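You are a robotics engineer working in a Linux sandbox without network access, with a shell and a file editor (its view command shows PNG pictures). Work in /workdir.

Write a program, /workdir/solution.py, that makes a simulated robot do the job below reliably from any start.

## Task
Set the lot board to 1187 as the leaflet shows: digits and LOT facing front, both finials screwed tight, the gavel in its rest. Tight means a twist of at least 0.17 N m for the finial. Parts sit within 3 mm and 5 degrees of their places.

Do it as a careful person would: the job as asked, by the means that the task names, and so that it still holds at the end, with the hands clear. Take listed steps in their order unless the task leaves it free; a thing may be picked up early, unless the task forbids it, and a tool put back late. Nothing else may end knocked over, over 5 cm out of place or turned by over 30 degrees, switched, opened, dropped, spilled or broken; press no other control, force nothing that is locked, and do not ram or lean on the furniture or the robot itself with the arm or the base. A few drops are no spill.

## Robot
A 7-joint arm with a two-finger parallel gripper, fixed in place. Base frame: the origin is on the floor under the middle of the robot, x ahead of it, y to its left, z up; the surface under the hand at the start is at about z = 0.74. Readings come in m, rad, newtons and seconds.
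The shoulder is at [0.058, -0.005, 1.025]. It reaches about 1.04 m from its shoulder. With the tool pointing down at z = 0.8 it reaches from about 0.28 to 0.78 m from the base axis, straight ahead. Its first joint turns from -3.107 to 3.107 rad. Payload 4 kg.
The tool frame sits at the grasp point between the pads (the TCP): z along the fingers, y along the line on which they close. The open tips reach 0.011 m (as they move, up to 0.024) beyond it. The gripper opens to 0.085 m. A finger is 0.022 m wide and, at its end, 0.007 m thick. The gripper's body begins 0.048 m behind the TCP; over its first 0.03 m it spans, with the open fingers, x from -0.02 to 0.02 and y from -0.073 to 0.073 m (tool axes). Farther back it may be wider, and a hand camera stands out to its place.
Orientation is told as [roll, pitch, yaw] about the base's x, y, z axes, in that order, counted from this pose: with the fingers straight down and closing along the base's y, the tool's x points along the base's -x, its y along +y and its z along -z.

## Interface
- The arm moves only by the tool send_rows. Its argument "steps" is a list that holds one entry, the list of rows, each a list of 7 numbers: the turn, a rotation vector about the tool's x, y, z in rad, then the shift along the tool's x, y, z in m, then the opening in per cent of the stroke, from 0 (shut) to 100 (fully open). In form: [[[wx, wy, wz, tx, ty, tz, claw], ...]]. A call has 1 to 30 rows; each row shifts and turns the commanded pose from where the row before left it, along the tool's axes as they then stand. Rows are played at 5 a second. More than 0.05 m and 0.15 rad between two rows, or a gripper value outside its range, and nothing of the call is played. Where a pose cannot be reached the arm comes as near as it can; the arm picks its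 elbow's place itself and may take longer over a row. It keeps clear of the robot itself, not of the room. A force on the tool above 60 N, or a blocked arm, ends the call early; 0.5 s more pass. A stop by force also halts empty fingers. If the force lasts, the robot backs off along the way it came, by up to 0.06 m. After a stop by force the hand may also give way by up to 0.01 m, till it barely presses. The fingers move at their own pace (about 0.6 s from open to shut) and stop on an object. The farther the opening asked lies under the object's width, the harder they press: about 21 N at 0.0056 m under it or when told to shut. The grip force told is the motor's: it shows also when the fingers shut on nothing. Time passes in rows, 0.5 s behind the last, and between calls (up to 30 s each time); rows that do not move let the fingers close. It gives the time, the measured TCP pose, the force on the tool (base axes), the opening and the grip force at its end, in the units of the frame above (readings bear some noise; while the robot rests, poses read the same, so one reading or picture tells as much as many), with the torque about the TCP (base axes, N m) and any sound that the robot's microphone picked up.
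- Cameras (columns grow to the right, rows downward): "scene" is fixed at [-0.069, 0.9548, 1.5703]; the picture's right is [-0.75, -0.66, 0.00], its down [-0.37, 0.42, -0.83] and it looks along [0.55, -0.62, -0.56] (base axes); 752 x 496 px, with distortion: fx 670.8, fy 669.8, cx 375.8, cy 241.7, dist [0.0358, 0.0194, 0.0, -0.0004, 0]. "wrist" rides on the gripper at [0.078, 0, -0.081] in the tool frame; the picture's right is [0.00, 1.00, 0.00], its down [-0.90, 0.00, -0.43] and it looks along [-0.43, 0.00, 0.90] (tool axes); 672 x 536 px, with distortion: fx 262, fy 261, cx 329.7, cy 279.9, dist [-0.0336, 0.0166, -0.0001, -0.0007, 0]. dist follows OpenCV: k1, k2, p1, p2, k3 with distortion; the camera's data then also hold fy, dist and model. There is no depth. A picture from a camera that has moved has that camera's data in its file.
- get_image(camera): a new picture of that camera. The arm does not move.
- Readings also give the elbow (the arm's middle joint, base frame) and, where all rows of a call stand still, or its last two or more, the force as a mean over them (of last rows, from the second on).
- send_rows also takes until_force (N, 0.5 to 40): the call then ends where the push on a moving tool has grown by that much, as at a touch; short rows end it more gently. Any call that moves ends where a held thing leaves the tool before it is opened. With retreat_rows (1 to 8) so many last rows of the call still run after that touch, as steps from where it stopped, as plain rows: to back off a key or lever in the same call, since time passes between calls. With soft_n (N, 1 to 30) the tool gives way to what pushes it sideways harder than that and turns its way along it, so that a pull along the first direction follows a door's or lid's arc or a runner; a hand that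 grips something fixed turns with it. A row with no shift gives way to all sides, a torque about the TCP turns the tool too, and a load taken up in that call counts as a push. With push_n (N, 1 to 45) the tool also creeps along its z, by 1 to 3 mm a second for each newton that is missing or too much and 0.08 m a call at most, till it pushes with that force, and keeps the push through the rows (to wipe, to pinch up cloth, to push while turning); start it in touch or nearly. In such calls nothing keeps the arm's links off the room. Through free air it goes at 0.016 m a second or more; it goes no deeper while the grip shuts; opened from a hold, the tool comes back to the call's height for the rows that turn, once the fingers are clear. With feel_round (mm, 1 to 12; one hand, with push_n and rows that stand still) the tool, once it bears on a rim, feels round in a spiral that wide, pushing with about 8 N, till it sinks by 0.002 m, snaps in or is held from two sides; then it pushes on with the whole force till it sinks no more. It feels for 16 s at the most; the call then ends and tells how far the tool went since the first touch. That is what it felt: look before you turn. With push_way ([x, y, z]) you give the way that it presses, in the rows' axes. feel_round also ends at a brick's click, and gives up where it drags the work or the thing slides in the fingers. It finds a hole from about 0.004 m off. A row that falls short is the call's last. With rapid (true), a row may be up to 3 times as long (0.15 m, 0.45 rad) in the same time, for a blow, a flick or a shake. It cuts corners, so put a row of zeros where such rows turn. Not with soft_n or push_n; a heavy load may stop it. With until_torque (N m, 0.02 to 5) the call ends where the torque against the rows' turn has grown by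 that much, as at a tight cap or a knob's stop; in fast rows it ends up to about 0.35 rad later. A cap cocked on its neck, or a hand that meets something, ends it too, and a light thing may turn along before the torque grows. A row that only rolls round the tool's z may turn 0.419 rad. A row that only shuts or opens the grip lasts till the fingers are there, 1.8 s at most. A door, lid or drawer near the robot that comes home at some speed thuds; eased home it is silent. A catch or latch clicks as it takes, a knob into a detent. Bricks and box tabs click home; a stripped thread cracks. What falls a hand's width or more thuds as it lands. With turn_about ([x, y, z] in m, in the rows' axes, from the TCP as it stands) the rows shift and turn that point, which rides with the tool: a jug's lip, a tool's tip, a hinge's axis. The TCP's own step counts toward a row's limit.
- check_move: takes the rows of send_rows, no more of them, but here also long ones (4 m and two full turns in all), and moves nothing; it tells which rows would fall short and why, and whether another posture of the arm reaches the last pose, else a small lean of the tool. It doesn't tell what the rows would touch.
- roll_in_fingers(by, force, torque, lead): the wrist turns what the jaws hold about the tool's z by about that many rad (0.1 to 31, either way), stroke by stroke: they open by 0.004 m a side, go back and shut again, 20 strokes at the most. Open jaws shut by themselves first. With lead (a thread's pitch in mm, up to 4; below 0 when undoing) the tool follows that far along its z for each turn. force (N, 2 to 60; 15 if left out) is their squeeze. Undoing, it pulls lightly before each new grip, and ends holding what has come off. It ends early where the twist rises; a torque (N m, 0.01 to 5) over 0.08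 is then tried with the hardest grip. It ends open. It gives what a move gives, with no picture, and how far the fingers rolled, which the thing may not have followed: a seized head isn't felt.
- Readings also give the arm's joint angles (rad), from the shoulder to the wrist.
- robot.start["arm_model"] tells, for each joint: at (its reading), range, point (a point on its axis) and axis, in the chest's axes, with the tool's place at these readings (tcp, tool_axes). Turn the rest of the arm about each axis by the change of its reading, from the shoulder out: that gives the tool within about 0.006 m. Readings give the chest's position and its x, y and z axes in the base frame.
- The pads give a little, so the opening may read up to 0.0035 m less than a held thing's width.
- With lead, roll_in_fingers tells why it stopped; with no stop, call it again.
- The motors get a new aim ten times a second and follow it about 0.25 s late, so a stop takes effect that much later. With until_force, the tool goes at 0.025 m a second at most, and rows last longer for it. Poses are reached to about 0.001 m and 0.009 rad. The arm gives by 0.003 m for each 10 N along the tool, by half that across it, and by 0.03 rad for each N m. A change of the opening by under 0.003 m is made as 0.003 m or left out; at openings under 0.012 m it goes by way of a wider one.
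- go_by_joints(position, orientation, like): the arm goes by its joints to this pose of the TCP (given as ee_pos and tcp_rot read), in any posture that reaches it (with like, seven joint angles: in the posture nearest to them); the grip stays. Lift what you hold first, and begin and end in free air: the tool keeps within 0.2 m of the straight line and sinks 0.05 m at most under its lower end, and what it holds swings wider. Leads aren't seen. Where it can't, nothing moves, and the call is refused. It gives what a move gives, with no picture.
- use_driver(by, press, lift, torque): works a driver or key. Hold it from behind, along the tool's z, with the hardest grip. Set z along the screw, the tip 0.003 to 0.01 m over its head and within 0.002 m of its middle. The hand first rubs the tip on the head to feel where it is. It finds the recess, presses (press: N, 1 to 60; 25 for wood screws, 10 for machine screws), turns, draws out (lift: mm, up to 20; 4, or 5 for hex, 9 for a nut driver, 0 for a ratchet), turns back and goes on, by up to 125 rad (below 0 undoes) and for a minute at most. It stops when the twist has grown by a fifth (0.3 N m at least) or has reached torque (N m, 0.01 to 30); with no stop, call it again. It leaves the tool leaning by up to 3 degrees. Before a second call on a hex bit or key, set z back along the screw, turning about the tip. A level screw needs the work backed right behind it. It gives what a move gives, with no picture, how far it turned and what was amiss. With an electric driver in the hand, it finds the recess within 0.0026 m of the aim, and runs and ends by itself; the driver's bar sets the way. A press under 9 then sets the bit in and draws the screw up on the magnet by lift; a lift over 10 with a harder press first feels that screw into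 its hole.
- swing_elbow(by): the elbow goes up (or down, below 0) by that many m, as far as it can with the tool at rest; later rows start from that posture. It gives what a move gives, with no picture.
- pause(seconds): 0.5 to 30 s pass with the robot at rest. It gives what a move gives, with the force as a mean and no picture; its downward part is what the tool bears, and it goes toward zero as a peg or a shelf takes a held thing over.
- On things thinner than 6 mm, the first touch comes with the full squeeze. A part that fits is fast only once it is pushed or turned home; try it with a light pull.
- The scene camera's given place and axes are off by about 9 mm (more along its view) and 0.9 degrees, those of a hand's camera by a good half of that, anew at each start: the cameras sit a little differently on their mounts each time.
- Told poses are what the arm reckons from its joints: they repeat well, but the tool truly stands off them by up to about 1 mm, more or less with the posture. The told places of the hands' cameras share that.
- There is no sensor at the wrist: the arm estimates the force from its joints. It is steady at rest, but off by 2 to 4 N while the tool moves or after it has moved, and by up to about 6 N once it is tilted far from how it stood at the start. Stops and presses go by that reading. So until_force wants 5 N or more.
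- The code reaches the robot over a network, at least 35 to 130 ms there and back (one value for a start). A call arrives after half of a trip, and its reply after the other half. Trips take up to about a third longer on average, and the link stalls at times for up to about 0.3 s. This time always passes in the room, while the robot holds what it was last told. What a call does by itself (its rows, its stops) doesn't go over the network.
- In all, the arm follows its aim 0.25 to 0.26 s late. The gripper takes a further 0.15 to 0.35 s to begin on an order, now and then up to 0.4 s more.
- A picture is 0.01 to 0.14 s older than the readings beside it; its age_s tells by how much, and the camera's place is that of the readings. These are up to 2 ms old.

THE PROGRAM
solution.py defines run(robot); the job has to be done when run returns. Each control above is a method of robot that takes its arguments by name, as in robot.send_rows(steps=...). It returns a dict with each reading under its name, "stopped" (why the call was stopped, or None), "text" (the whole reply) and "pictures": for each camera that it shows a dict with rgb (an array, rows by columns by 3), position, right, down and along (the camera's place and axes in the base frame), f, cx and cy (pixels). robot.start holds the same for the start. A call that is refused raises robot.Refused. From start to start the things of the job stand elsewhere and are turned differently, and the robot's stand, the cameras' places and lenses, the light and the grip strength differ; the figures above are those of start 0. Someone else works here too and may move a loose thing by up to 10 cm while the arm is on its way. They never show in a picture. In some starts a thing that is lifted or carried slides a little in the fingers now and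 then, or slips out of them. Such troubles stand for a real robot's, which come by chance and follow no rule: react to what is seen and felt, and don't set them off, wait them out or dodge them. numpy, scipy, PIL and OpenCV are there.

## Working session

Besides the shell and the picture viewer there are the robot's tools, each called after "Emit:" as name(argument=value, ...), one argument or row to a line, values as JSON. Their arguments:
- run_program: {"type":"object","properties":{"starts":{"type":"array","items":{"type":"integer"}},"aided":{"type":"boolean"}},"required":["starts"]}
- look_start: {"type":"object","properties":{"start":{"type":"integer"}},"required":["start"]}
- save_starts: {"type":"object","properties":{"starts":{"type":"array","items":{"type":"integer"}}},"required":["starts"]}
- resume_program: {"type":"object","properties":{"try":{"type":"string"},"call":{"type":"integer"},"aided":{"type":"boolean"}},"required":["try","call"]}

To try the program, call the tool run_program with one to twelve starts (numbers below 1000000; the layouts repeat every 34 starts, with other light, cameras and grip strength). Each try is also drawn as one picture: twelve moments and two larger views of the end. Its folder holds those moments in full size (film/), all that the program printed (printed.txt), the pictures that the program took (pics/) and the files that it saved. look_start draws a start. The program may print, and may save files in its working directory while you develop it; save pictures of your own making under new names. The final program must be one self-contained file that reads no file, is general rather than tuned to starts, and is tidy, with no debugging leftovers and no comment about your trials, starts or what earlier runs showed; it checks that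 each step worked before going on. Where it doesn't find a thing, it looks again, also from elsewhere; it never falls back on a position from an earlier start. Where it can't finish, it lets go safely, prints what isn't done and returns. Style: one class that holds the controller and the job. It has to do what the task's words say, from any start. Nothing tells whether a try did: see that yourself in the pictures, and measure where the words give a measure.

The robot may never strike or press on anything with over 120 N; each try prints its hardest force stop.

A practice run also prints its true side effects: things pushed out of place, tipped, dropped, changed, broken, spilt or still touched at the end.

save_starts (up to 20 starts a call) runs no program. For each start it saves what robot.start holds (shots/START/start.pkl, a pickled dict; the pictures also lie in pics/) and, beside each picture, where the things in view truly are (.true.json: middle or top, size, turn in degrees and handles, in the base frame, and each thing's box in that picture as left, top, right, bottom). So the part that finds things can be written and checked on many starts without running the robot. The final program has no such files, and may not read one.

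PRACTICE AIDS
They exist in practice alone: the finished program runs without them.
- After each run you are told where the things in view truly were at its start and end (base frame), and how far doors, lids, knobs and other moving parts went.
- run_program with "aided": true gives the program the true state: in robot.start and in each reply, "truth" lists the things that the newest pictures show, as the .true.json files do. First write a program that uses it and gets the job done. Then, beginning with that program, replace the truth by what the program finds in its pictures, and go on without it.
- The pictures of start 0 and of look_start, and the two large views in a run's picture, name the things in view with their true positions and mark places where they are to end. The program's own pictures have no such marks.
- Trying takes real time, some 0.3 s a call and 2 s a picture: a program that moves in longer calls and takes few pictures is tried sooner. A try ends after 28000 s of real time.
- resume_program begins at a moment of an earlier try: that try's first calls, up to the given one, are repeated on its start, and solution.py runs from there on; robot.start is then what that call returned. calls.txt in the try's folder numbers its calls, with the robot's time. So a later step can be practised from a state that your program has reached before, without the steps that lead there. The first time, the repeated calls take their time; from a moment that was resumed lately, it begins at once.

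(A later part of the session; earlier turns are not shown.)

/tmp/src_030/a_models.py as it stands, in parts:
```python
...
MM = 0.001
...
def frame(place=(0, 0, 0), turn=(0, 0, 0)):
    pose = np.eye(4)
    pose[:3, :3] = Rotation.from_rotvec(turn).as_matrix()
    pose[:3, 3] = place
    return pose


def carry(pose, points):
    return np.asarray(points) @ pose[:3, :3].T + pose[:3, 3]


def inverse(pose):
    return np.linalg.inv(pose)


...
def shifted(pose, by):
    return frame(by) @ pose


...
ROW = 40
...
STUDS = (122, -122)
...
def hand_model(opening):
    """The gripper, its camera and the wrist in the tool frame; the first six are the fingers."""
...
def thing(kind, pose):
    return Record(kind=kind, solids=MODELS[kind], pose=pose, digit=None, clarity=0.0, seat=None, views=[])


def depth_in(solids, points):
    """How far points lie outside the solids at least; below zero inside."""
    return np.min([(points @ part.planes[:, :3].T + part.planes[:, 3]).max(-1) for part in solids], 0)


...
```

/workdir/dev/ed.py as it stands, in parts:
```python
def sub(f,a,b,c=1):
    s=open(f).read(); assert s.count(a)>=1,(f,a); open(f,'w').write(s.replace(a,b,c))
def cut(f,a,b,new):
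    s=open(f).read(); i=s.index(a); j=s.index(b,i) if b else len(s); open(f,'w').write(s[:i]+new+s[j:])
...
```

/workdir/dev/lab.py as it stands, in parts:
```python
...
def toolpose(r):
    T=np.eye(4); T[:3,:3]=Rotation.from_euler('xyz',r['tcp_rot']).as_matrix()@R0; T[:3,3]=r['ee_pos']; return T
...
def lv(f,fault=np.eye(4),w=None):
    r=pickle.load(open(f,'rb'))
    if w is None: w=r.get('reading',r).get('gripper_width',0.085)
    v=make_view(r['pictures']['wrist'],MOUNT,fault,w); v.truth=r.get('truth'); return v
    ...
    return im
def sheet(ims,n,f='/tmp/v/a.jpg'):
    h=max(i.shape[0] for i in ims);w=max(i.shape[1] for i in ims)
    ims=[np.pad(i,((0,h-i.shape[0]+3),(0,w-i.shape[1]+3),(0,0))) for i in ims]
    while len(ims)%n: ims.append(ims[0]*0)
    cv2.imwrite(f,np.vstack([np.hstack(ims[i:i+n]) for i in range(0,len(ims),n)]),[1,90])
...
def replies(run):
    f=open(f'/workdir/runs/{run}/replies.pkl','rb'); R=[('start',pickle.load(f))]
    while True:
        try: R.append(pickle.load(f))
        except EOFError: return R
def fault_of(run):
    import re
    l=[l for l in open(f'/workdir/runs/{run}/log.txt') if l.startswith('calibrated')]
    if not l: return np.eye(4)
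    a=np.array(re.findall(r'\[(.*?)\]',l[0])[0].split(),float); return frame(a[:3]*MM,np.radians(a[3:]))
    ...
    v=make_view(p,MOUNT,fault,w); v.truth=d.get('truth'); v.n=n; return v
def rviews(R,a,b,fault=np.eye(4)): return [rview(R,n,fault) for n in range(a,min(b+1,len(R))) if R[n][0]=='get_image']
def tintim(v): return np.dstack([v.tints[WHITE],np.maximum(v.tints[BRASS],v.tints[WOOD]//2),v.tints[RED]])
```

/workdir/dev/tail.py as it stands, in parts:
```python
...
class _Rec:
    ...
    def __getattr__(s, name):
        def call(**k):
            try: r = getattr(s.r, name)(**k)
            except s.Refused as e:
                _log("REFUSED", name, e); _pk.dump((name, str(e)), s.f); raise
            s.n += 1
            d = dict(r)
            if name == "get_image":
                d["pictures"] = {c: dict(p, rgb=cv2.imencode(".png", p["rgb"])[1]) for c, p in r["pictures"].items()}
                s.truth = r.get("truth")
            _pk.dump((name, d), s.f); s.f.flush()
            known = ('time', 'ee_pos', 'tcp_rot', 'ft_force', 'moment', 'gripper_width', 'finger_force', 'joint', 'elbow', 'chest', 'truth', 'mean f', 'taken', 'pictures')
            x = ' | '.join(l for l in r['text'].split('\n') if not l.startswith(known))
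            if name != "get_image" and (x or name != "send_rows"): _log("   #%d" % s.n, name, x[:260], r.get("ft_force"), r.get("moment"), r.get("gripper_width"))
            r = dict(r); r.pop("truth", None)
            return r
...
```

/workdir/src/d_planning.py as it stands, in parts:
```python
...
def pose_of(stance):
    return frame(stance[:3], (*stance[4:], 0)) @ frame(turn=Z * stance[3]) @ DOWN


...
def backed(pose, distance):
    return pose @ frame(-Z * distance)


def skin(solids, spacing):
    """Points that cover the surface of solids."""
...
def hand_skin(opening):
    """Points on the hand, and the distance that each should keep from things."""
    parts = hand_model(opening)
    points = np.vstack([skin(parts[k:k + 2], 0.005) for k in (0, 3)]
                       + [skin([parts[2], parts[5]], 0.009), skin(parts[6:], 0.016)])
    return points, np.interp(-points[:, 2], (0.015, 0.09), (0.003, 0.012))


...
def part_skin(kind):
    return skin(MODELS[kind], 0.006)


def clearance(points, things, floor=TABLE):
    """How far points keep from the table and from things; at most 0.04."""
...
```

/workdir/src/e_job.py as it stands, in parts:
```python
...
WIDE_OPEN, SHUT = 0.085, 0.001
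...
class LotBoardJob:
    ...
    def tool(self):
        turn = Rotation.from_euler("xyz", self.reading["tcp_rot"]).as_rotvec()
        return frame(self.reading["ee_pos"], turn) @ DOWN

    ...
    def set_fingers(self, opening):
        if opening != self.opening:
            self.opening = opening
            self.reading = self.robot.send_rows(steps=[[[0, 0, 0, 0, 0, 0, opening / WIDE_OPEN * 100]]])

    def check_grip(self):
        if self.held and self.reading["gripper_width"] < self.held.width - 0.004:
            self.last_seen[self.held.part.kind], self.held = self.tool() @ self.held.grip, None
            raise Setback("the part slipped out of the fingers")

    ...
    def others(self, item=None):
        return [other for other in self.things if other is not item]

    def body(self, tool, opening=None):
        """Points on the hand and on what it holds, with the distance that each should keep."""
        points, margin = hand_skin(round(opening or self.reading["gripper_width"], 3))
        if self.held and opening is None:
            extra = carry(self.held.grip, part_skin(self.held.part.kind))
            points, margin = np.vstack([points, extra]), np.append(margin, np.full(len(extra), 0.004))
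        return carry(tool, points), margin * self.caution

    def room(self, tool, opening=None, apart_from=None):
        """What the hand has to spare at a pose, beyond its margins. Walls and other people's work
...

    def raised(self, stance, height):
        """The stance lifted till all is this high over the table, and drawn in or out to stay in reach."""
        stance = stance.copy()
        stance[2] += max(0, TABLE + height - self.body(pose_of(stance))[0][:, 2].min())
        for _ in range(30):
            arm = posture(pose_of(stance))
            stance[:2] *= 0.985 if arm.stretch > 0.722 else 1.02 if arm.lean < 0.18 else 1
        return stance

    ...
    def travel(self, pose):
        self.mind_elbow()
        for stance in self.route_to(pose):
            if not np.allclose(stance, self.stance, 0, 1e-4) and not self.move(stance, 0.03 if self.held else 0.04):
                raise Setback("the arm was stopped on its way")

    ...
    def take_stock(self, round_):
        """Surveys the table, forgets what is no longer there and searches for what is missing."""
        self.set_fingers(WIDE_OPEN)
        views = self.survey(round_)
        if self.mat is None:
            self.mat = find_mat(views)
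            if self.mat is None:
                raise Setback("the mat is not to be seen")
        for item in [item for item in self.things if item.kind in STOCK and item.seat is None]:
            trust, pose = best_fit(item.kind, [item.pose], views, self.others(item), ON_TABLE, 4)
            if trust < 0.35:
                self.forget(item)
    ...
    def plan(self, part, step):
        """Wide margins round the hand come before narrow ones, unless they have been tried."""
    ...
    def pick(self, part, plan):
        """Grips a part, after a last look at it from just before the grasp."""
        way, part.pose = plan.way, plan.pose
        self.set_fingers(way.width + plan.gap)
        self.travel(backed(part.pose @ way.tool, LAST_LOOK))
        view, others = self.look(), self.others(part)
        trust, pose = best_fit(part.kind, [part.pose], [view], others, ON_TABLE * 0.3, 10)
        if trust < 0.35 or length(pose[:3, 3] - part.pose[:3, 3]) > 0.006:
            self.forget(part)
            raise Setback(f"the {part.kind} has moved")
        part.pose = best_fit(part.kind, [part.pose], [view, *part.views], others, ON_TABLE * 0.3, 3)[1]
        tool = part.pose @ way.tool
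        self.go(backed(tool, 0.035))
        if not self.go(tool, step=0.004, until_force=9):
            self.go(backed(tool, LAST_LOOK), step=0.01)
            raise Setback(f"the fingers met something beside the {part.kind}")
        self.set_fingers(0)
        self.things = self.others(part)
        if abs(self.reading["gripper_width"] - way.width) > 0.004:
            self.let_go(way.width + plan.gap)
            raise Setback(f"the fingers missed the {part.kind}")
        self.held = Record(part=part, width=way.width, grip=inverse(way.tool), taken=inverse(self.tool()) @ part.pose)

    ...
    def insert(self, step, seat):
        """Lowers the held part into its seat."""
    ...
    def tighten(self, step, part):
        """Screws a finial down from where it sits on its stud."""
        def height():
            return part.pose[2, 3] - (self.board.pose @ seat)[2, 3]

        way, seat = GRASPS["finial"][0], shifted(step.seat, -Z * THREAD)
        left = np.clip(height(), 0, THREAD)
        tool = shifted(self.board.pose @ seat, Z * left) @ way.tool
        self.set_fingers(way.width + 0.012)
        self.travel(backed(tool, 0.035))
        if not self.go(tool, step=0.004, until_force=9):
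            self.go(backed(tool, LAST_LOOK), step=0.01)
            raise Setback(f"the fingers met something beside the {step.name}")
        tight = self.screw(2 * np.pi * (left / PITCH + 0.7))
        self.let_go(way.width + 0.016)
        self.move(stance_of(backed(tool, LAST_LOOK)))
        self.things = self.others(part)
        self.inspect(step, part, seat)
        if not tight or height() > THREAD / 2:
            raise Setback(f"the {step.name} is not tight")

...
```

```bash
cd /workdir && cat > /tmp/t1.py <<'E'
import sys; sys.path.insert(0,'dev')
from lab import *
R=replies('034_start13')
for n in range(545,560):
    k,d=R[n][:2]
    if isinstance(d,dict):
        print(n,k,np.round(d.get('ee_pos',[0]),3),np.round(d.get('tcp_rot',[0]),2),d.get('ft_force'),d.get('gripper_width'),d.get('stopped'), d.get('elbow'))
        if k=='get_image':
            for t in d.get('truth') or []:
                if 'finial' in t['name'] or 'board' in t['name'] or 'gavel' in t['name'] or 'rail' in t['name']: print('    ',t['name'],t['centre'],t['yaw'])
V=rviews(R,545,560,fault_of('034_start13'))
print([v.n for v in V])
import os
if os.path.exists('/tmp/v/a.jpg'): os.remove('/tmp/v/a.jpg')
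sheet([v.rgb[...,::-1].astype(np.uint8) for v in V],2)
E
python3 /tmp/t1.py
```

```text
545 get_image [0] [0] None None None None
     header rail [0.62, 0.05, 0.85] -90.0
     gavel [0.525, -0.084, 0.771] -96.0
     finial [0.62, 0.172, 0.887] -147.0
     finial [0.62, -0.072, 0.887] -140.0
     lot board [0.58, 0.05, 0.808] -90.0
546 send_rows [ 0.43 -0.07  0.87] [-0.    0.   -1.57] [-1.5, 0.7, -0.8] 0.0853 None [0.215, -0.08, 1.4079]
547 get_image [0] [0] None None None None
     header rail [0.62, 0.05, 0.85] -90.0
     gavel [0.525, -0.084, 0.771] -96.0
     finial [0.62, 0.172, 0.887] -147.0
     finial [0.62, -0.072, 0.887] -140.0
     lot board [0.58, 0.05, 0.808] -90.0
548 send_rows [ 0.43 -0.07  0.94] [ 0.    0.   -1.57] [-0.8, -0.3, -0.9] 0.0853 None [0.169, -0.064, 1.4262]
549 send_rows [ 0.61 -0.06  0.94] [-0.    0.   -2.31] [-1.2, -0.7, -1.8] 0.0853 None [0.317, -0.055, 1.353]
550 send_rows [ 0.61 -0.06  0.91] [ 0.   0.  -2.3] [-0.9, -0.4, -1.5] 0.0853 None [0.3251, -0.0561, 1.347]
551 get_image [0] [0] None None None None
     header rail [0.62, 0.05, 0.85] -90.0
     gavel [0.525, -0.084, 0.771] -96.0
     finial [0.62, 0.172, 0.887] -147.0
     finial [0.62, -0.072, 0.887] -140.0
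     lot board [0.58, 0.05, 0.808] -90.0
552 send_rows [ 0.62 -0.07  0.91] [ 0.02  0.   -2.31] [9.4, -11.7, -0.7] 0.0223 None [0.324, -0.0568, 1.348]
553 send_rows [ 0.53 -0.05  0.88] [ 0.    0.1  -1.67] [-0.4, -1.6, -1.7] 0.0209 None [0.269, -0.102, 1.3759]
554 send_rows [ 0.53 -0.05  0.85] [ 0.    0.1  -1.68] [-0.5, -0.9, -1.2] 0.0209 None [0.2859, -0.107, 1.3631]
555 get_image [0] [0] None None None None
     header rail [0.61, 0.051, 0.85] -93.0
     gavel [0.507, -0.078, 0.771] -99.0
     finial [0.617, 0.173, 0.887] -150.0
     finial [0.593, -0.105, 0.75] 147.0
     lot board [0.57, 0.053, 0.808] -93.0
556 send_rows [ 0.53 -0.05  1.  ] [ 0.    0.11 -1.67] [-0.1, -2.4, -2.5] 0.0209 None [0.2221, -0.0859, 1.4031]
557 go_by_joints [0.48 0.1  1.09] [ 0.   -0.   -1.57] [-1.4, -1.0, -0.4] 0.0209 None [0.1771, 0.0211, 1.428]
558 send_rows [0.48 0.1  1.09] [ 0.   -0.   -1.57] [-1.3, -1.0, -0.4] 0.0853 None [0.1771, 0.0211, 1.428]
559 send_rows [0.48 0.06 1.08] [-0.    0.   -1.42] [-1.1, -1.5, -0.4] 0.0853 None [0.1782, 0.0099, 1.429]
[545, 547, 551, 555, 560]
```

```bash
cd /workdir && grep -v "stock\|swing_elbow" runs/034_start6/log.txt | awk '/DONE.*header rail/{f=1} f{print} /DONE.*left finial/{exit}' | cut -c1-200; grep "stock.*board" runs/034_start6/log.txt
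```

```text
DONE #255 header rail t 459.6 real 793
      fit #259 refit finial 0.81 [ 651.7 -216.8  747.     0.     0.     4.6] d [ 0.   0.2  0.  -0.   0.   5. ] ERR [0.7 0.2 0. ] yaw -76.0 tilt 0
      fit #259 refit finial 0.81 [ 651.4 -216.9  747.6    0.2    0.3    5.6] d [-0.2  0.   0.6  0.2  0.2  1. ] ERR [0.5 0.1 0.6] yaw -76.0 tilt 0
  studied #259 finial None 0.0 [ 651.7 -216.8  747.     0.     0.     4.6]
  DRAG #259 finial [ 0.65 -0.22  0.8  -1.57  0.    0.  ] [-17.5   30.31   0.  ]
   #263 send_rows stopped in row 12: the force on the tool changed by as much as was asked; the commanded pose now lies on the row's line, as far along as the tool got [-1.4, 0.3, 0.5] [0.08, 0.15, -0
      move #263 False [ 653.2 -217.1  793. ] err [ 0.3  0.4  2.9 -6.2  0.   5. ] [-1.4, 0.3, 0.5] 0.0
      move #265 True [ 638.3 -188.5  835.9] err [-2.6  1.7 -4.3  0.   7.   7. ] [-0.5, 0.5, -0.4] 0.0
SETBACK #265 in bring the left finial lay where it couldn't be gripped
      fit #292 refit finial 0.84 [ 636.8 -189.2  747.    -0.     0.     7.7] d [-0.  0.  0. -0.  0.  6.] ERR [ 0.8 -0.2  0. ] yaw -76.0 tilt 0
      fit #292 refit finial 0.83 [ 636.5 -189.2  747.5    0.1    0.1    8.4] d [-0.3  0.   0.5  0.1  0.1  0.7] ERR [ 0.6 -0.2  0.5] yaw -76.0 tilt 0
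  studied #292 finial None 0.0 [ 636.8 -189.2  747.    -0.     0.     7.7]
  plan left finial grasp [ 0.  0. 19.] [ 0.  0. -1.] gap 0.018 at [ 0.64 -0.19  0.77 -1.44 -0.    0.  ] to seat [ 0.57  0.22  0.9  -1.57 -0.   -0.  ]
      fit #296 pick finial 0.75 [ 636.4 -189.1  747.    -0.     0.     7.3] d [-0.4  0.1  0.   0.   0.  -0.4] ERR [ 0.4 -0.1  0. ] yaw -76.0 tilt 0
      fit #296 pick finial 0.79 [ 636.6 -189.2  747.    -0.     0.     8.1] d [-0.2  0.   0.  -0.   0.   0.4] ERR [ 0.6 -0.2  0. ] yaw -76.0 tilt 0
      move #298 True [ 636.6 -189.2  766.3] err [-0.3 -0.8 -1.1  2.9 -4.4  2.4] [0.0, 0.3, -0.3] 0.0416
  picked #299 0.024 26.9
      move #300 True [ 636.6 -189.2  806.3] err [-0.6 -0.8 -1.6  2.9 -4.4  2.4] [-0.2, 0.1, -1.4] 0.024
TESTDROP #302 finial [605.9  -3.9 899.7  -0.3  -0.1   4.7]
   #303 send_rows heard: thud [0.4, -0.1, -0.6] [0.09, 0.14, 0.1] 0.032
SETBACK #305 in move the part slipped out of the fingers
      fit #332 refit finial 0.75 [618.8  -0.3 753.1  86.7  74.9  54.7] d [ 0.4 -0.1 -0.3 -0.  -1.3  0.4] ERR [0.3 0.4 0.3] yaw -104.0 tilt 108
      fit #332 refit finial 0.75 [618.7  -0.8 754.   88.6  75.2  55.6] d [-0.5  0.9 -0.3  1.2  0.7  1.5] ERR [0.2 0.1 1.1] yaw -104.0 tilt 108
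  studied #332 finial None 0.0 [618.8  -0.3 753.1  86.7  74.9  54.7]
  DRAG #332 finial [ 0.61 -0.01  0.79 -3.67  0.75  0.  ] [ 17.5  -30.31   0.  ]
DETOUR #333 [[ 0.64 -0.06  0.91 -2.3  -0.    0.  ]
 [ 0.61 -0.01  0.81 -3.67  0.75  0.  ]]
      move #335 True [611.2  -8.  788.2] err [ 0.5  0.7  0.4  3.5  3.  -3.3] [-1.8, -1.2, 2.7] 0.0
      move #336 False [629.2 -37.6 788.6] err [ -0.3  -0.1 -17.8   0.2  -0.9   0.5] [-1.9, -1.4, -1.6] 0.0
      move #337 True [628.9 -37.7 810.8] err [ 0.5  0.1 -0.   0.   0.   0. ] [-1.3, -0.9, -0.6] 0.0
SETBACK #337 in bring the left finial lay where it couldn't be gripped
   #339 go_by_joints  [0.1, -0.2, -1.0] [0.09, 0.12, -0.13] 0.0
      fit #362 refit finial 0.75 [618.7   0.5 753.1  87.1  74.2  54.2] d [ 0.5 -0.1 -0.2  0.  -0.4  0.1] ERR [0.1 1.1 0.3] yaw -104.0 tilt 108
      fit #362 refit finial 0.75 [618.7   0.3 753.3  86.   76.3  53. ] d [-0.2  0.2 -0.   0.7  0.5 -1.9] ERR [0.1 1.1 0.4] yaw -104.0 tilt 108
  studied #362 finial None 0.0 [618.7   0.5 753.1  87.1  74.2  54.2]
  DRAG #362 finial [ 0.61  0.    0.79 -0.52  0.12  0.22] [ -0. -35.   0.]
   #366 send_rows stopped in row 12: the force on the tool changed by as much as was asked; the commanded pose now lies on the row's line, as far along as the tool got [0.4, -0.8, 0.1] [0.16, 0.3, -0.
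      move #366 False [614.5   1.6 788.1] err [ 0.7 -0.9  2.9  0.2  0.5 -4.9] [0.4, -0.8, 0.1] 0.0
      move #367 False [615.2 -34.3 791. ] err [  0.3  -0.7 -18.3   0.    0.    0. ] [0.2, 1.2, -0.5] 0.0
      move #368 True [615.5 -35.  812.7] err [ 0.  -0.1  0.6  0.  -1.  -1.7] [-0.8, 0.3, -1.1] 0.0
SETBACK #368 in bring the left finial lay where it couldn't be gripped
      fit #395 refit finial 0.70 [618.9  -0.  751.9  74.1  61.2  61.2] d [ 0.9  0.  -0.  -0.  -2.3  0. ] ERR [ 0.8  1.3 -0.1] yaw -100.0 tilt 89
      fit #395 refit finial 0.70 [618.9  -0.3 752.4  74.1  59.2  62.7] d [-0.3  0.5 -0.  -1.4 -0.3  1.6] ERR [0.7 0.9 0.6] yaw -100.0 tilt 89
  studied #395 finial None 0.0 [618.9  -0.  751.9  74.1  61.2  61.2]
  DRAG #395 finial [ 0.62  0.    0.79 -0.52  0.12  0.22] [ 17.5  -30.31   0.  ]
   #399 send_rows stopped in row 12: the force on the tool changed by as much as was asked; the commanded pose now lies on the row's line, as far along as the tool got [-0.4, 0.3, -0.4] [-0.16, 0.16, 
      move #399 False [618.    0.8 785.2] err [-0.   1.6  4.  -0.1 -1.7  1. ] [-0.4, 0.3, -0.4] 0.0
      move #401 True [636.4 -28.9 824.8] err [ 0.   0.5 -2.  -0.  -1.  -1.7] [0.4, 0.2, -0.8] 0.0
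SETBACK #401 in bring the left finial lay where it couldn't be gripped
      fit #426 refit finial 0.76 [621.2 -13.9 753.1  81.5  83.   60.6] d [ 0.4 -0.1 -0.4 -0.  -0.5  0.2] ERR [0.8 1.3 0.3] yaw 142.0 tilt 108
      fit #426 refit finial 0.77 [621.  -14.5 754.2  80.1  85.8  59.3] d [-0.6  1.1 -0.5  1.2  1.  -2.3] ERR [0.6 0.8 1.3] yaw 142.0 tilt 108
  studied #426 finial None 0.0 [621.2 -13.9 753.1  81.5  83.   60.6]
  DRAG #426 finial [ 0.62 -0.02  0.79 -1.05  0.43  0.25] [ -0. -35.   0.]
   #430 send_rows stopped in row 12: the force on the tool changed by as much as was asked; the commanded pose now lies on the row's line, as far along as the tool got [0.1, 0.0, 0.8] [-0.12, 0.05, -0
      move #430 False [619.4 -16.3 788.8] err [-0.3 -0.4  3.1 -0.8  1.8  4.8] [0.1, 0.0, 0.8] 0.0
      move #431 False [619.1 -51.7 791.9] err [ -0.3  -0.4 -17.1   0.    0.    0. ] [-0.6, -0.4, -0.4] 0.0
      move #432 True [618.8 -52.1 814.8] err [ 0.8 -0.1  0.7  1.7  0.  -0. ] [-0.4, -0.6, -0.7] 0.0
SETBACK #432 in bring the left finial lay where it couldn't be gripped
   #434 go_by_joints  [0.8, 0.2, -1.4] [0.1, 0.23, -0.08] 0.0
      fit #459 refit finial 0.75 [622.7 -17.1 753.1  78.9  86.7  63.3] d [ 0.7 -0.  -0.1 -0.   0.5 -0.2] ERR [0.2 0.7 0.3] yaw 121.0 tilt 108
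      fit #459 refit finial 0.76 [622.6 -17.5 753.9  78.7  87.9  62.7] d [-0.3  0.8 -0.4  0.8  0.3 -0.6] ERR [0.1 0.4 1. ] yaw 121.0 tilt 108
  studied #459 finial None 0.0 [622.7 -17.1 753.1  78.9  86.7  63.3]
  DRAG #459 finial [ 0.62 -0.02  0.79 -3.67 -0.   -0.  ] [ -0. -35.   0.]
   #463 send_rows stopped in row 12: the force on the tool changed by as much as was asked; the commanded pose now lies on the row's line, as far along as the tool got [0.3, 0.2, -0.4] [0.17, 0.21, 0.
      move #463 False [619.2 -17.3 787. ] err [-0.  -0.3  3.  -5.   2.5  4.3] [0.3, 0.2, -0.4] 0.0
      move #464 False [619.2 -52.6 790. ] err [  0.7  13.8  -1.1 -41.1 -79.7  10.6] [-1.6, 20.5, 4.4] 0.0
      move #465 False [619.9 -38.8 828.9] err [ -0.8 -16.2  -3.1  13.8  31.2  -1.7] [0.1, 1.3, -2.7] 0.0
SETBACK #465 in bring the left finial lay where it couldn't be gripped
      fit #490 refit finial 0.78 [624.9 -26.2 753.1  71.4  96.2  70.3] d [ 0.2  0.   0.  -0.  -0.8  0.3] ERR [0.1 0.3 0.3] yaw 112.0 tilt 108
      fit #490 refit finial 0.78 [624.9 -26.3 753.2  71.7  95.6  71.1] d [-0.1  0.2 -0.  -0.5  0.1  0.7] ERR [0.1 0.2 0.6] yaw 112.0 tilt 108
  studied #490 finial None 0.0 [624.9 -26.2 753.1  71.4  96.2  70.3]
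  plan left finial grasp [  0. -19.  -5.] [0.   0.97 0.26] gap 0.01 at [ 0.63 -0.03  0.77 -6.07  0.27  0.12] to rest [ 0.5  -0.19  0.77 -2.09 -0.23  0.13]
      fit #496 pick finial 0.83 [624.6 -26.3 753.1 -78.6  78.1 -37.5] d [ 0.   0.1 -0.3 -0.2 -0.6 -0.2] ERR [-0.2  0.3  0.3] yaw 112.0 tilt 108
      fit #496 pick finial 0.78 [624.8 -26.3 753.1 -78.5  78.3 -37.7] d [ 0.   0.  -0.1 -0.1 -0.4 -0.1] ERR [0.  0.3 0.3] yaw 112.0 tilt 108
      move #498 True [627.1 -31.5 772. ] err [-0.1  1.2 -1.5  3.5 -2.4  1.1] [0.2, -0.2, -0.6] 0.034
  picked #499 0.024 27.3
      move #500 True [627.1 -31.5 812. ] err [-0.   0.9 -0.8  3.5 -2.4  1.1] [0.1, -0.1, -2.8] 0.024
      grip #506 0.85 [ 500.2 -189.1  787.8  -29.8 -110.6  110.4] d [-0.5  0.6 -0.3 -0.  -0.   0. ] ERR [-0.3  0.1 -0.2] yaw -30.0 tilt 90
      move #507 True [ 502.1 -186.3  782. ] err [-0.1  0.3 -0.1  0.7  0.4 -3.9] [0.1, 1.8, -3.0] 0.024
      move #508 True [ 502.1 -186.3  769.5] err [ 0.5 -0.4  0.7  0.7 -1.3 -2.9] [1.2, 0.7, -1.6] 0.024
      fit #517 refit finial 0.77 [ 500.4 -189.6  751.9   87.7  -23.6  -23.6] d [  -0.2   -0.    -0.6   -0.2    0.  -180. ] ERR [-0.1  0.6 -0.1] yaw -30.0 tilt 90
      fit #517 refit finial 0.78 [ 500.5 -189.7  752.4   86.7  -27.3  -20.3] d [ 0.1  0.5  0.   0.2 -0.3  4.5] ERR [-0.1  0.6  0.4] yaw -30.0 tilt 90
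  studied #517 finial None 0.0 [ 500.4 -189.6  751.9   87.7  -23.6  -23.6]
  plan left finial grasp [  0. -16.  16.] [ 0.    0.82 -0.57] gap 0.018 at [ 0.49 -0.2   0.77 -2.1   0.53 -0.31] to rest [ 0.57 -0.21  0.77 -2.09 -0.66  0.38]
      fit #521 pick finial 0.79 [ 500.1 -189.9  751.9  -28.8 -111.   111. ] d [ 0.1 -0.   0.4  0.  -1.   0. ] ERR [-0.3  0.2 -0.1] yaw -30.0 tilt 90
      fit #521 pick finial 0.78 [ 500.3 -189.7  751.9  -29.5 -110.4  110.4] d [ 0.1 -0.   0.1 -0.  -0.2 -0. ] ERR [-0.2  0.5 -0.1] yaw -30.0 tilt 90
      move #523 True [ 492.5 -203.2  767.9] err [ 0.2  0.9  0.  -1.8  0.9  1.3] [0.1, -0.7, -1.2] 0.0416
  picked #524 0.0236 26.7
      move #525 True [ 492.5 -203.2  807.9] err [ 0.2 -0.2  0.1 -1.8  0.9  1.3] [-0.9, -0.5, -2.1] 0.0236
      grip #529 0.68 [ 560.6 -220.6  785.5   -4.1  -15.1  149.6] d [ 0.2 -0.3  0.3  0.1  0.1 -0. ] ERR [0.7 0.9 0.3] yaw -63.0 tilt 12
      move #530 True [ 566.4 -209.   778.9] err [ 0.2 -0.8  0.1  4.4 -2.5 -3.4] [2.4, 1.0, -3.5] 0.0236
      move #531 True [ 566.4 -209.   766.4] err [ 0.7 -0.2  0.7  4.4 -2.5 -3.4] [2.6, 1.9, 0.7] 0.0236
      fit #539 refit finial 0.77 [ 561.7 -219.3  747.    -0.    -0.    -0.2] d [  -1.1   -0.9   -2.5    4.    15.  -149.5] ERR [0.7 0.7 0. ] yaw -65.0 tilt 0
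      fit #539 refit finial 0.78 [ 561.7 -219.4  747.3   -0.1    0.4   -2.6] d [-0.  -0.   0.3 -0.1  0.4 -2.4] ERR [0.7 0.7 0.3] yaw -65.0 tilt 0
  studied #539 finial None 0.0 [ 561.7 -219.3  747.    -0.    -0.    -0.2]
  plan left finial grasp [ 0.  0. 19.] [ 0.  0. -1.] gap 0.018 at [ 0.56 -0.22  0.77 -1.57 -0.   -0.  ] to seat [ 0.57  0.21  0.9  -1.59 -0.   -0.  ]
      fit #543 pick finial 0.77 [ 561.6 -219.3  747.    -0.     0.   179.9] d [ 0.1 -0.1  0.  -0.  -0.   0.1] ERR [0.6 0.7 0. ] yaw -65.0 tilt 0
      fit #543 pick finial 0.76 [ 561.6 -219.3  747.    -0.     0.   179.5] d [ 0.1 -0.   0.   0.   0.  -0.4] ERR [0.6 0.7 0. ] yaw -65.0 tilt 0
      move #545 True [ 561.6 -219.3  766.3] err [-0.  -0.5 -0.4  2.2  0.   0. ] [0.5, 0.6, -1.0] 0.0416
  picked #546 0.0236 26.9
      move #547 True [ 561.6 -219.3  806.3] err [ 0.1 -0.4 -0.6  2.2 -0.  -2. ] [0.2, 0.7, -1.4] 0.0236
      grip #550 0.79 [573.9 214.8 907.9  -0.1  -0.  178.9] d [-0.2  0.1  0.9 -0.   0.   0. ] ERR [-0.1  0.8  0.9] yaw -66.0 tilt 0
      fit #550 refit_board board 0.93 [530.5  92.9 739.8  -0.   -0.   -1.2] d [ 0.1  0.3 -0.1  0.  -0.   0.1] ERR [ 0.5  0.9 -0.2] yaw -91.0 tilt 0
      move #551 True [572.1 213.4 908.9] err [ 0.7 -0.1 -0.3 -3.  -1.3 -0.2] [-0.6, 0.8, -1.4] 0.0236
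      move #552 True [572.3 213.6 905.4] err [ 0.7 -0.3 -0.  -1.5 -0.5 -0.5] [-0.2, 1.1, -1.4] 0.0236
   #553 send_rows stopped in row 10: the force on the tool changed by as much as was asked; the commanded pose now lies on the row's line, as far along as the tool got [-0.7, 0.5, -1.1] [0.11, 0.1, 0.
      move #553 False [572.3 213.6 896.4] err [ 0.6 -0.2  0.7 -1.5 -0.5 -0.5] [-0.7, 0.5, -1.1] 0.0236
   #554 send_rows the tool went since the first touch: [-0.0004, 0.0005, -0.0007] | stopped in row 3: it sank and bears again, or is held from two sides; the commanded pose is now the measured one [-0
      fit #557 refit_board board 0.94 [530.4  92.6 740.   -0.   -0.   -1.3] d [-0.1 -0.3  0.2  0.   0.  -0.1] ERR [ 0.4  0.6 -0. ] yaw -91.0 tilt 0
      fit #557 inspect finial 0.92 [573.  213.8 878.7  -0.1  -0.  178.7] d [ 0.2 -0.1  0.7 -0.   0.1  0. ] ERR [-0.   0.8  0.7] yaw -73.0 tilt 0
DONE #557 left finial t 993.2 real 1435
  stock #31 board None 0.0 [530.4 100.6 740.   -0.   -0.    0. ]
  stock #67 board None 0.0 [530.5 100.6 740.    0.   -0.    0. ]
  stock #197 board None 0.0 [530.6 100.8 739.7  -0.   -0.    0. ]
  stock #232 board None 0.0 [530.3 100.5 739.7  -0.   -0.   -0. ]
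  stock #286 board None 0.0 [530.5 100.8 739.9  -0.   -0.    0. ]
  stock #326 board None 0.0 [530.6 100.7 739.9  -0.   -0.    0.1]
  stock #358 board None 0.0 [530.5 100.6 739.9  -0.   -0.   -0. ]
  stock #390 board None 0.0 [530.4 100.8 739.9  -0.   -0.    0. ]
  stock #422 board None 0.0 [530.7 100.8 739.9  -0.   -0.    0. ]
  stock #455 board None 0.0 [530.2 100.4 739.9  -0.   -0.    0. ]
  stock #485 board None 0.0 [530.4  92.6 739.9  -0.   -0.   -1.2]
  stock #591 board None 0.0 [530.7  92.8 740.   -0.   -0.   -1.2]
  stock #695 board None 0.0 [530.5  92.6 740.6  -0.   -0.   -1.2]
  stock #726 board None 0.0 [530.6  92.7 740.6  -0.   -0.   -1.2]
```

```bash
cd /workdir && cat src/a_models.py | sed -n 60,218p; cat dev/mk.sh dev/ed.py
```

```text
    tilt at which one of its axes is upright."""
    up = pose[2, :3]
    if squared:
        up = np.sign(up) * np.eye(3)[abs(up).argmax()]
    axis = np.cross(up, Z) + 1e-9 * X
    return axis / length(axis) * np.arccos(np.clip(up[2], -1, 1))


# Models: lists of convex solids.

def solid(points, tint, sharp=False):
    """The convex hull of points; the creases of a sharp one show in pictures."""
    points = np.asarray(points, float) * MM
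    hull = ConvexHull(points)
    planes, face = np.unique(hull.equations.round(7), axis=0, return_inverse=True)
    edges = [(*np.delete(corners, k), face[i], face[j])
             for i, corners in enumerate(hull.simplices)
             for k, j in enumerate(hull.neighbors[i]) if face[i] < face[j]]
    edges = np.array(edges)
    low, high = points.min(0), points.max(0)
    return Record(points=points[hull.vertices], planes=planes, ends=points[edges[:, :2]],
                  faces=edges[:, 2:], tint=tint, sharp=sharp,
                  middle=(low + high) / 2, half=(high - low) / 2)


def block(xs, ys, zs):
    return np.array(list(itertools.product(xs, ys, zs)), float)


def rounded(half_x, half_y, radius, z):
    """The outline of a rectangle with round corners, at one height."""
    arc = np.linspace(0, np.pi / 2, 4)
    return [(i * (half_x - radius + radius * np.cos(a)), j * (half_y - radius + radius * np.sin(a)), z)
            for i in (-1, 1) for j in (-1, 1) for a in arc]


def turned(profile, at=(0, 0, 0), axis=2):
    """The points of a body of revolution, from (height, radius) pairs."""
    angles = np.arange(16) * np.pi / 8
    points = [(r * np.cos(a), r * np.sin(a), h) for h, r in profile for a in angles]
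    return np.roll(points, axis - 2, axis=1) + at


ROW = 40
SLOTS = (78, 26, -26, -78)
STUDS = (122, -122)


def board_model():
    """The felt, the base and the gavel's fork; the posts with their studs; the guides for the tiles."""
    base = [rounded(68 - inset, 143 - inset, 4, z)
            for inset, z in ((0, 8), (0, 20.4), (0.5, 22.2), (1.8, 23.5), (3.6, 24))]
    parts = [solid(block((-69.8, 69.8), (-144.6, 144.6), (0, 7.8)), DARK), solid(np.vstack(base), RED),
             solid(block((-40.2, -15.8), (-73.8, -66.2), (24, 46)), BRASS)]
    for y in STUDS:
        parts += [solid(turned(profile, (ROW, y, 0)), tint) for profile, tint in (
            ([(24, 13), (30, 13)], RED), ([(30, 8), (50.5, 11.4), (90, 7.3)], RED),
            ([(86.3, 7.3), (89.3, 12), (95, 12)], RED), ([(95, 2.9), (135, 2.9), (136, 2)], BRASS))]
    for y in range(-104, 105, 52):
        sides = (y - (6.3 if y > -100 else 0.5), y + (6.3 if y < 100 else 0.5))
        parts.append(solid(block((ROW - 6, ROW + 6), (y - 1.2, y + 1.2), (24, 64)), BRASS))
        parts += [solid(np.vstack([block((ROW + 5.5 * i,), sides, (24, 60)),
                                   block((ROW + 8.6 * i,), sides, (24, 64))]), BRASS) for i in (-1, 1)]
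    return parts


def leaflet_model():
    return [solid(np.vstack([block((0, 193), (-210, 210), (0,)), block((135,), (-210, 210), (265,))]), WHITE)]


MODELS = {
    "board": board_model(),
    "leaflet": leaflet_model(),
    "holder": [solid(block((-25, 25), (-34, 34), (-43, -35)), WOOD),
               solid(block((-11, 11), (-32, 32), (-35, -21)), WOOD)],
    "tile": [solid(block((-5, 5), (-23, 23), (-35, 35)), WHITE, sharp=True)],
    "rail": [solid(rounded(13, 137, 3, -15) + rounded(13, 137, 3, 15), RED)],
    "finial": [solid(turned([(-7, 11.9), (5.7, 11.9), (9.5, 4.5)]), BRASS),
               solid(turned([(9, 4.5), (14.3, 8.6), (20.4, 7.2), (25, 1.5)]), BRASS)],
    "gavel": [solid(turned([(0, 15), (29.4 * end, 17.6), (33 * end, 14)], axis=0), WOOD) for end in (-1, 1)]
    + [solid(turned([(-15, 7.6), (-38, 5.5)], axis=1), WOOD),
       solid(turned([(-38, 5.5), (-180, 7.4), (-196.5, 6.8)], axis=1), WOOD)],
}


def fingertip(opening):
    """How far the fingertips reach beyond the TCP, in mm."""
    return np.sqrt(57 ** 2 - (opening / MM / 2 - 5) ** 2) - 32.8


@functools.cache
def hand_model(opening):
    """The gripper, its camera and the wrist in the tool frame; the first six are the fingers."""
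    gap, tip = opening / MM / 2, fingertip(opening)
    parts = []
    for side in ((1, 1, 1), (1, -1, 1)):
        knuckle = block((-15, 15), (gap + 1, gap + 30), (tip - 46,))
        parts += [block((-11, 11), (gap, gap + 7.5), (tip, tip - 38)) * side,
                  np.vstack([block((-9, 9), (gap + 7, gap + 13), (tip - 12,)), knuckle]) * side,
                  np.vstack([knuckle * (1.3, 1, 1), block((-20, 20), (4, 66 + gap / 6), (-62, -95))]) * side]
    parts += [block((-20, 20), (-25, 25), (-48, -95)), turned([(-90, 38), (-160, 40)]),
              block((-55, -30), (-17, 17), (-86, -125)), block((62, 100), (-16, 16), (-76, -125)),
              block((0, 75), (-45, 45), (-125, -170)), turned([(-160, 47), (-360, 50)])]
    return [solid(points, HAND) for points in parts]


def thing(kind, pose):
    return Record(kind=kind, solids=MODELS[kind], pose=pose, digit=None, clarity=0.0, seat=None, views=[])


def depth_in(solids, points):
    """How far points lie outside the solids at least; below zero inside."""
    return np.min([(points @ part.planes[:, :3].T + part.planes[:, 3]).max(-1) for part in solids], 0)


def resting(kind, turn, floor=0.0):
    """The pose of a part that is turned like this and bears on a floor above the table."""
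    pose = frame(turn=turn)
    lowest = min(carry(pose, part.points)[:, 2].min() for part in MODELS[kind])
    return shifted(pose, Z * (TABLE + floor - lowest))


def glyphs(drawing):
    """Grey pictures by name, from drawings that stand side by side under their names."""
    names, *rows = [line.split() for line in drawing.strip().split("\n")]
    return {name: np.array([["#+.".index(mark) for mark in row[k]] for row in rows], np.float32)
            for k, name in enumerate(names)}


DIGITS = glyphs("""
1           3           4           7           8
....+++.... ...+###+... ......+++.. .+++++++++. ...+###+...
...+###.... ..#######.. .....+##+.. .+#######+. ..###+###..
..##+##.... .+##...##+. ....+###+.. .......##.. ..##...##+.
..+..##.... .......##+. ....#++#+.. ......+#+.. .+##...##+.
.....##.... .......##.. ...+#.+#+.. ......##... ..##...##..
.....##.... ....++##... ...#+.+#+.. .....+#+... ...#####+..
.....##.... ....+###... ..##..+#+.. .....##.... ..+##+##+..
.....##.... ......+##+. .+#...+#+.. ....+#+.... .+##...##+.
.....##.... .......+#+. .##+++###+. ....##..... .+#+...+##.
.....##.... .+#+...+#+. .+++++###+. ....##..... .+##...+##.
..+++##++.. .+##+.+##+. ......+#+.. ...+##..... .+##+..##+.
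..########. ..+#####+.. ......+#+.. ...+#+..... ..+#####+..
...+++..... ....+++.... .......+... ........... ....+++....
""")
HEADING = glyphs("""
LOT
.........................................
..###+..........+##+++#+......#++###++#+.
..+##...........##....##+.....#..+##..++.
..+##..........###....+##.....+..+##...+.
..+##..........##+.....##+.......+##.....
..+##..........##+.....##+.......+##.....
..+##..........##+.....##+.......+##.....
..+##..........###....+##........+##.....
..+##....++....+##....+##........+##.....
..+##++++##.....##++++##+........###+....
.+####++##+.....++#++##+........+###++...
""")
#!/bin/sh
cd /workdir; cat src/*.py > solution.py; [ "$1" = final ] || cat dev/tail.py >> solution.py
[ "$1" = fast ] && printf 'LotBoardJob.tighten = lambda s, st, p: None\nPATIENCE = 3\n' >> solution.py
[ "$1" = drop ] && cat dev/sab.py >> solution.py
python3 -m py_compile solution.py && wc -l solution.py
def sub(f,a,b,c=1):
    s=open(f).read(); assert s.count(a)>=1,(f,a); open(f,'w').write(s.replace(a,b,c))
def cut(f,a,b,new):
    s=open(f).read(); i=s.index(a); j=s.index(b,i) if b else len(s); open(f,'w').write(s[:i]+new+s[j:])
A,B,C,D,J=['/workdir/src/'+f for f in('a_models.py','b_vision.py','c_search.py','d_planning.py','e_job.py')]
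```

```bash
cd /workdir && cat > /tmp/t2.py <<'E'
import sys; sys.path.insert(0,'dev')
from lab import *
R=replies('034_start6')
B=frame((.5302,.1004,.74))
board=thing('board',B); rail=thing('rail',B@frame((.04,0,.11)))
for n in range(461,466):
    k,d=R[n][:2]
    T=toolpose(d)
    P,m=hand_skin(0.001); P=carry(T,P)
    fine=carry(T,skin(hand_model(0.001),0.003))
    out=[]
    for it in (board,rail):
        c=clearance(P,[it],0); cf=clearance(fine,[it],0)
        out.append((it.kind,round(c.min()*1000,1),round(cf.min()*1000,1),np.round(carry(inverse(T),fine[cf.argmin()])*1000),np.round(carry(inverse(B),fine[cf.argmin()])*1000)))
    print(n,k,np.round(d['ee_pos'],3),d['ft_force'],d.get('moment'),out)
E
python3 /tmp/t2.py
```

```text
461 send_rows [ 0.62 -0.02  0.82] [-0.2, -0.3, -0.4] [0.17, 0.12, -0.03] [('board', np.float64(11.2), np.float64(11.2), array([-20.,  19., -22.]), array([  62., -125.,  106.])), ('rail', np.float64(3.0), np.float64(2.8), array([-20.,  33., -36.]), array([  55., -137.,  120.]))]
462 send_rows [ 0.62 -0.02  0.81] [0.2, 0.6, -1.0] [-0.07, 0.19, -0.05] [('board', np.float64(9.3), np.float64(9.3), array([-20.,  28., -32.]), array([  59., -132.,  101.])), ('rail', np.float64(3.4), np.float64(3.3), array([-20.,  33., -56.]), array([  56., -137.,  125.]))]
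463 send_rows [ 0.62 -0.02  0.79] [0.3, 0.2, -0.4] [0.17, 0.21, 0.03] [('board', np.float64(8.6), np.float64(8.3), array([-41.,  17., -86.]), array([  45., -112.,  136.])), ('rail', np.float64(3.9), np.float64(2.8), array([-20.,  33., -68.]), array([  55., -137.,  118.]))]
464 send_rows [ 0.62 -0.04  0.79] [-1.6, 20.5, 4.4] [-1.43, 0.35, -0.91] [('board', np.float64(3.7), np.float64(-0.7), array([-47.,  17., -86.]), array([  42., -121.,  134.])), ('rail', np.float64(6.7), np.float64(6.7), array([-55., -17., -86.]), array([ 54., -89., 132.]))]
465 send_rows [ 0.62 -0.06  0.83] [0.1, 1.3, -2.7] [-0.18, 0.12, -0.01] [('board', np.float64(27.5), np.float64(27.0), array([-20.,  -7., -35.]), array([  76., -138.,  120.])), ('rail', np.float64(20.6), np.float64(20.3), array([-20.,   6., -59.]), array([  69., -147.,  145.]))]
```

```bash
cd /workdir && cp -r src /tmp/src_034 && python3 - <<'E'
import sys; sys.path.insert(0,'dev')
from ed import *
sub(J,'''    def check_grip(self):''','''    def ready_fingers(self, opening):
        """Sets the empty fingers to an opening; higher up, if they would touch something here."""
        widths = np.linspace(self.opening, opening, 6).clip(SHUT)
        if opening != self.opening and any(self.room(self.tool(), width) < 0 for width in widths):
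            self.travel(pose_of(self.raised(self.stance, 0.19)))
        self.set_fingers(opening)

    def check_grip(self):''')
sub(J,'''        self.set_fingers(WIDE_OPEN)
        views = self.survey''','''        self.ready_fingers(WIDE_OPEN)
        views = self.survey''')
sub(J,'''        self.set_fingers(way.width + plan.gap)
        self.travel(''','''        self.ready_fingers(way.width + plan.gap)
        self.travel(''')
sub(J,'''        self.set_fingers(0)
        self.travel(shifted(tool, Z * 0.02))''','''        self.ready_fingers(0)
        self.travel(shifted(tool, Z * 0.02))''')
sub(J,'''        self.set_fingers(way.width + 0.012)
        self.travel(backed(tool, 0.035))''','''        self.ready_fingers(way.width + 0.012)
        self.travel(backed(tool, 0.035))''')
E
cat > /tmp/t3.py <<'E'
import sys; sys.path.insert(0,'dev')
from lab import *
from scipy.spatial import cKDTree
parts=hand_model(0.03)
P,m=hand_skin(0.03); print(len(P))
for k,p in enumerate(parts):
    fine=skin([p],0.002)
    print(k,[(sp,len(s:=skin([p],sp)),round(cKDTree(s).query(fine)[0].max()*1000,1)) for sp in (0.005,0.009,0.012,0.016)])
t=time.time(); hand_skin(0.031); print(time.time()-t)
E
python3 /tmp/t3.py
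```

```text
1479
0 [(0.005, 90, np.float64(5.6)), (0.009, 18, np.float64(10.2)), (0.012, 24, np.float64(9.2)), (0.016, 9, np.float64(17.7))]
1 [(0.005, 176, np.float64(4.5)), (0.009, 56, np.float64(8.2)), (0.012, 32, np.float64(10.6)), (0.016, 21, np.float64(16.4))]
2 [(0.005, 732, np.float64(5.6)), (0.009, 222, np.float64(9.7)), (0.012, 150, np.float64(10.8)), (0.016, 69, np.float64(15.5))]
3 [(0.005, 90, np.float64(5.6)), (0.009, 18, np.float64(10.2)), (0.012, 24, np.float64(9.2)), (0.016, 9, np.float64(17.7))]
4 [(0.005, 176, np.float64(4.5)), (0.009, 56, np.float64(8.2)), (0.012, 32, np.float64(10.6)), (0.016, 21, np.float64(16.4))]
5 [(0.005, 732, np.float64(5.6)), (0.009, 222, np.float64(9.7)), (0.012, 150, np.float64(10.8)), (0.016, 69, np.float64(15.5))]
6 [(0.005, 486, np.float64(5.0)), (0.009, 170, np.float64(8.7)), (0.012, 98, np.float64(10.5)), (0.016, 54, np.float64(15.4))]
7 [(0.005, 1266, np.float64(5.2)), (0.009, 364, np.float64(11.0)), (0.012, 211, np.float64(12.6)), (0.016, 98, np.float64(16.0))]
8 [(0.005, 238, np.float64(5.4)), (0.009, 82, np.float64(9.7)), (0.012, 44, np.float64(11.7)), (0.016, 24, np.float64(14.5))]
9 [(0.005, 378, np.float64(4.1)), (0.009, 130, np.float64(8.0)), (0.012, 54, np.float64(13.0)), (0.016, 34, np.float64(16.1))]
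10 [(0.005, 1136, np.float64(4.8)), (0.009, 342, np.float64(9.2)), (0.012, 210, np.float64(12.4)), (0.016, 128, np.float64(14.9))]
11 [(0.005, 3664, np.float64(5.7)), (0.009, 1068, np.float64(10.5)), (0.012, 650, np.float64(13.9)), (0.016, 338, np.float64(18.3))]
0.028032302856445312
```

```bash
cd /workdir && python3 - <<'E'
import sys; sys.path.insert(0,'dev')
from ed import *
cut(J,'    def body(self','    def raised(','''    def width(self, opening=None):
        return round(opening or self.reading["gripper_width"], 3)

    def body(self, tool, opening=None):
        """Points on the hand and on what it holds, with the distance that each should keep."""
        points, margin = hand_skin(self.width(opening))
        if self.held and opening is None:
            extra = carry(self.held.grip, part_skin(self.held.part.kind))
            points, margin = np.vstack([points, extra]), np.append(margin, np.full(len(extra), 0.004))
        return carry(tool, points), margin * self.caution

    def room(self, tool, opening=None, apart_from=None):
        """What the hand has to spare at a pose, beyond its margins. Walls and other people's work
        begin just past the mat's back and sides. The studs are thin enough to pass between the points."""
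        points, margin = self.body(tool, opening)
        gap = clearance(points, self.others(apart_from))
        if self.mat is not None:
            inside = np.column_stack([self.mat[1] - points[:, :2], points[:, 1] - self.mat[0, 1]])
            gap = np.minimum(gap, inside.min(1) + 0.015)
        spare = (gap - margin).min()
        if self.board is not None:
            tips = carry(inverse(tool) @ self.board.pose, np.array([(ROW, y, 133) for y in STUDS]) * MM)
            spare = min(spare, depth_in(hand_model(self.width(opening)), tips).min() - 0.0055)
        return spare

''')
E
cat dev/fake.py | head -80; time python3 dev/fake.py 1 28 2>&1 | tail -30
```

```text
import sys; sys.path.insert(0,'/workdir/dev')
from lab import *
import re,traceback
WORD={'one':'1','three':'3','four':'4','seven':'7','eight':'8'}
def layout(s):
    """true things, completed from runs"""
    T={(t['name'],tuple(t['centre'])):t for t in LAY[s]}; leaf=None
    for d in sorted(glob.glob('/workdir/runs/0[0-9][0-9]_start*')):
        if int(d.split('start')[1])%34==s and os.path.exists(d+'/log.txt'):
            for l in open(d+'/log.txt'):
                if ' leaflet None' in l and leaf is None and '008_' not in d:
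                    a=np.array(re.findall(r'\[(.*?)\]',l)[0].split(),float); leaf=thing('leaflet',frame(a[:3]*MM,np.radians(a[3:])))
    out=[]
    for t in T.values():
        a=from_truth(t)
        if a is None or a.kind=='holder': continue
        if a.kind=='tile': a.digit=WORD[t['name'].split()[1]]; out+=holder_under('tile',a.pose)
        if a.kind=='finial' and t['tilt']>45: a.pose=frame(np.array(t['centre'])*(1,1,0),Z*np.radians(t['yaw']))@resting('finial',QUARTER*X)@frame(-Z*.009)
        if a.kind=='gavel': a.pose=frame(a.pose[:3,3]*(1,1,0),Z*np.radians(t['yaw']+90))@resting('gavel',.055*X)
        a.clarity=1; out.append(a)
    if not any(a.kind=='leaflet' for a in out) and leaf: out.append(leaf)
    return out
class Fake:
    class Refused(Exception): pass
    def __init__(s): s.T=pose_of(np.array([.444,.12,1.03,0,0,0])); s.w=.085; s.rows=0; s.job=None; s.start=s.r(); s.wid=0; s.carry=0
    def r(s,text=''):
        w=s.T[:3,3]-WRIST*s.T[:3,2]
        return dict({'joint angles':[posture(s.T).roll+np.pi]},ee_pos=s.T[:3,3].copy(),tcp_rot=Rotation.from_matrix((s.T@DOWN)[:3,:3]).as_euler('xyz'),gripper_width=s.w,stopped=None,text=text,elbow=(w+SHOULDER)/2,ft_force=[0,0,0])
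    def send_rows(s,steps,**k):
        for r in steps[0]:
            assert length(np.array(r[:3]))<.15 and length(np.array(r[3:6]))<.05
            s.T=s.T@frame(r[3:6],r[:3]); s.w=r[6]*.00085 or s.wid; s.rows+=1; s.carry+=r[6]==0
            if not in_reach(s.T,-.008): print('   unreachable',stance_of(s.T),posture(s.T))
        return s.r()
    def go_by_joints(s,position,orientation,like): s.T=pose_of(np.r_[position,orientation[2],0,0]); return s.r()
    def roll_in_fingers(s,**k): s.w=.036; return {**s.r('torque asked for'),'stopped':'x'}
class Job(LotBoardJob):
    def look(s):
        s.mounts.append([*MOUNT[:3,3],*turn_of(MOUNT)]); return Record(hand=Record(pose=s.tool()))
    def read(s,p,v):
        if len(v)<2: s.notes.append('%s views %d'%(p.kind,len(v)))
    def pick(s,part,plan):
        s.robot.wid=plan.way.width; a=stance_of(plan.pose@plan.way.tool); b=stance_of((s.board.pose@plan.seat if plan.rest is None else plan.rest)@plan.way.tool)
        s.notes.append('%s%d>%d%s%s'%(part.kind[0],np.degrees(length(a[4:])),np.degrees(length(b[4:])),'R'*(plan.rest is not None),'!'*(plan.gap<.015)+'!!'*(s.caution<1))); super().pick(part,plan)
    def put_down(s,rest):
        p=s.held.part; super().put_down(rest)
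        if p.kind=='finial' and rest[2,2]>.8: p.pose=frame(rest[:3,3]*(1,1,0))@resting('finial',0*X)
    def attempt(s,a,*k):
        try: a(*k)
        except Setback as e: s.notes.append('SETBACK %s @%s'%(e,'/'.join(f.name for f in traceback.extract_tb(e.__traceback__)[-3:]))); return False
        return True
def run1(s,things=None):
    things=things or layout(s)
    kinds=[a.kind for a in things]
    rb=Fake(); J=Job(rb); J.notes=[]
    if 'board' not in kinds: return 'no board'
    J.steps=[st for st in J.steps if any(a.kind==st.kind and a.digit==st.digit for a in things)]
    bp=next(a for a in things if a.kind=='board').pose[:2,3]; S.find_mat=lambda v: bp+np.array([[-.33,-.6],[.43,.575]]); S.read_rail=lambda *a:None
    S.search=lambda kind,v,mat,known,h=(): [a for a in things if (a.kind==kind or kind=='tile' and a.kind=='holder') and not any(a is b for b in known)]
    S.best_fit=lambda kind,poses,*a: (.9,poses[0]); S.fit=lambda *a,**k: np.eye(4); S.PATIENCE=1; S.belief=lambda *a:.9; S.print=lambda *a:None
    def detour_(*a):
        t=time.time(); w=detour(*a); J.notes.append('DETOUR(%s,%.1fs)'%(w and len(w),time.time()-t))
        if w and os.environ.get('V'): print(np.array(w))
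        return w
    S.detour=detour_
    t=time.time(); J.run(); return ' '.join(n for n in J.notes if 'views 9' not in n)+' rows %d carry %d %.0fs'%(rb.rows,rb.carry,time.time()-t)+('' if 'leaflet' in kinds else ' (no leaflet)')
if __name__=='__main__':
    for s in map(int,sys.argv[1:]) if sys.argv[1:] else range(34): print(s,run1(s),flush=True)
1 t0>0 t0>0 t16>15 t0>0 r0>0 f0>0 f34>43R f0>0 g14>13 rows 1018 carry 420 9s
28 t0>0 t0>0 t15>15 t0>0 r0>0!!! f11>55R f0>0 f0>0 g14>13 rows 1105 carry 454 11s
real	0m20.412s
user	0m20.425s
sys	0m0.113s
```

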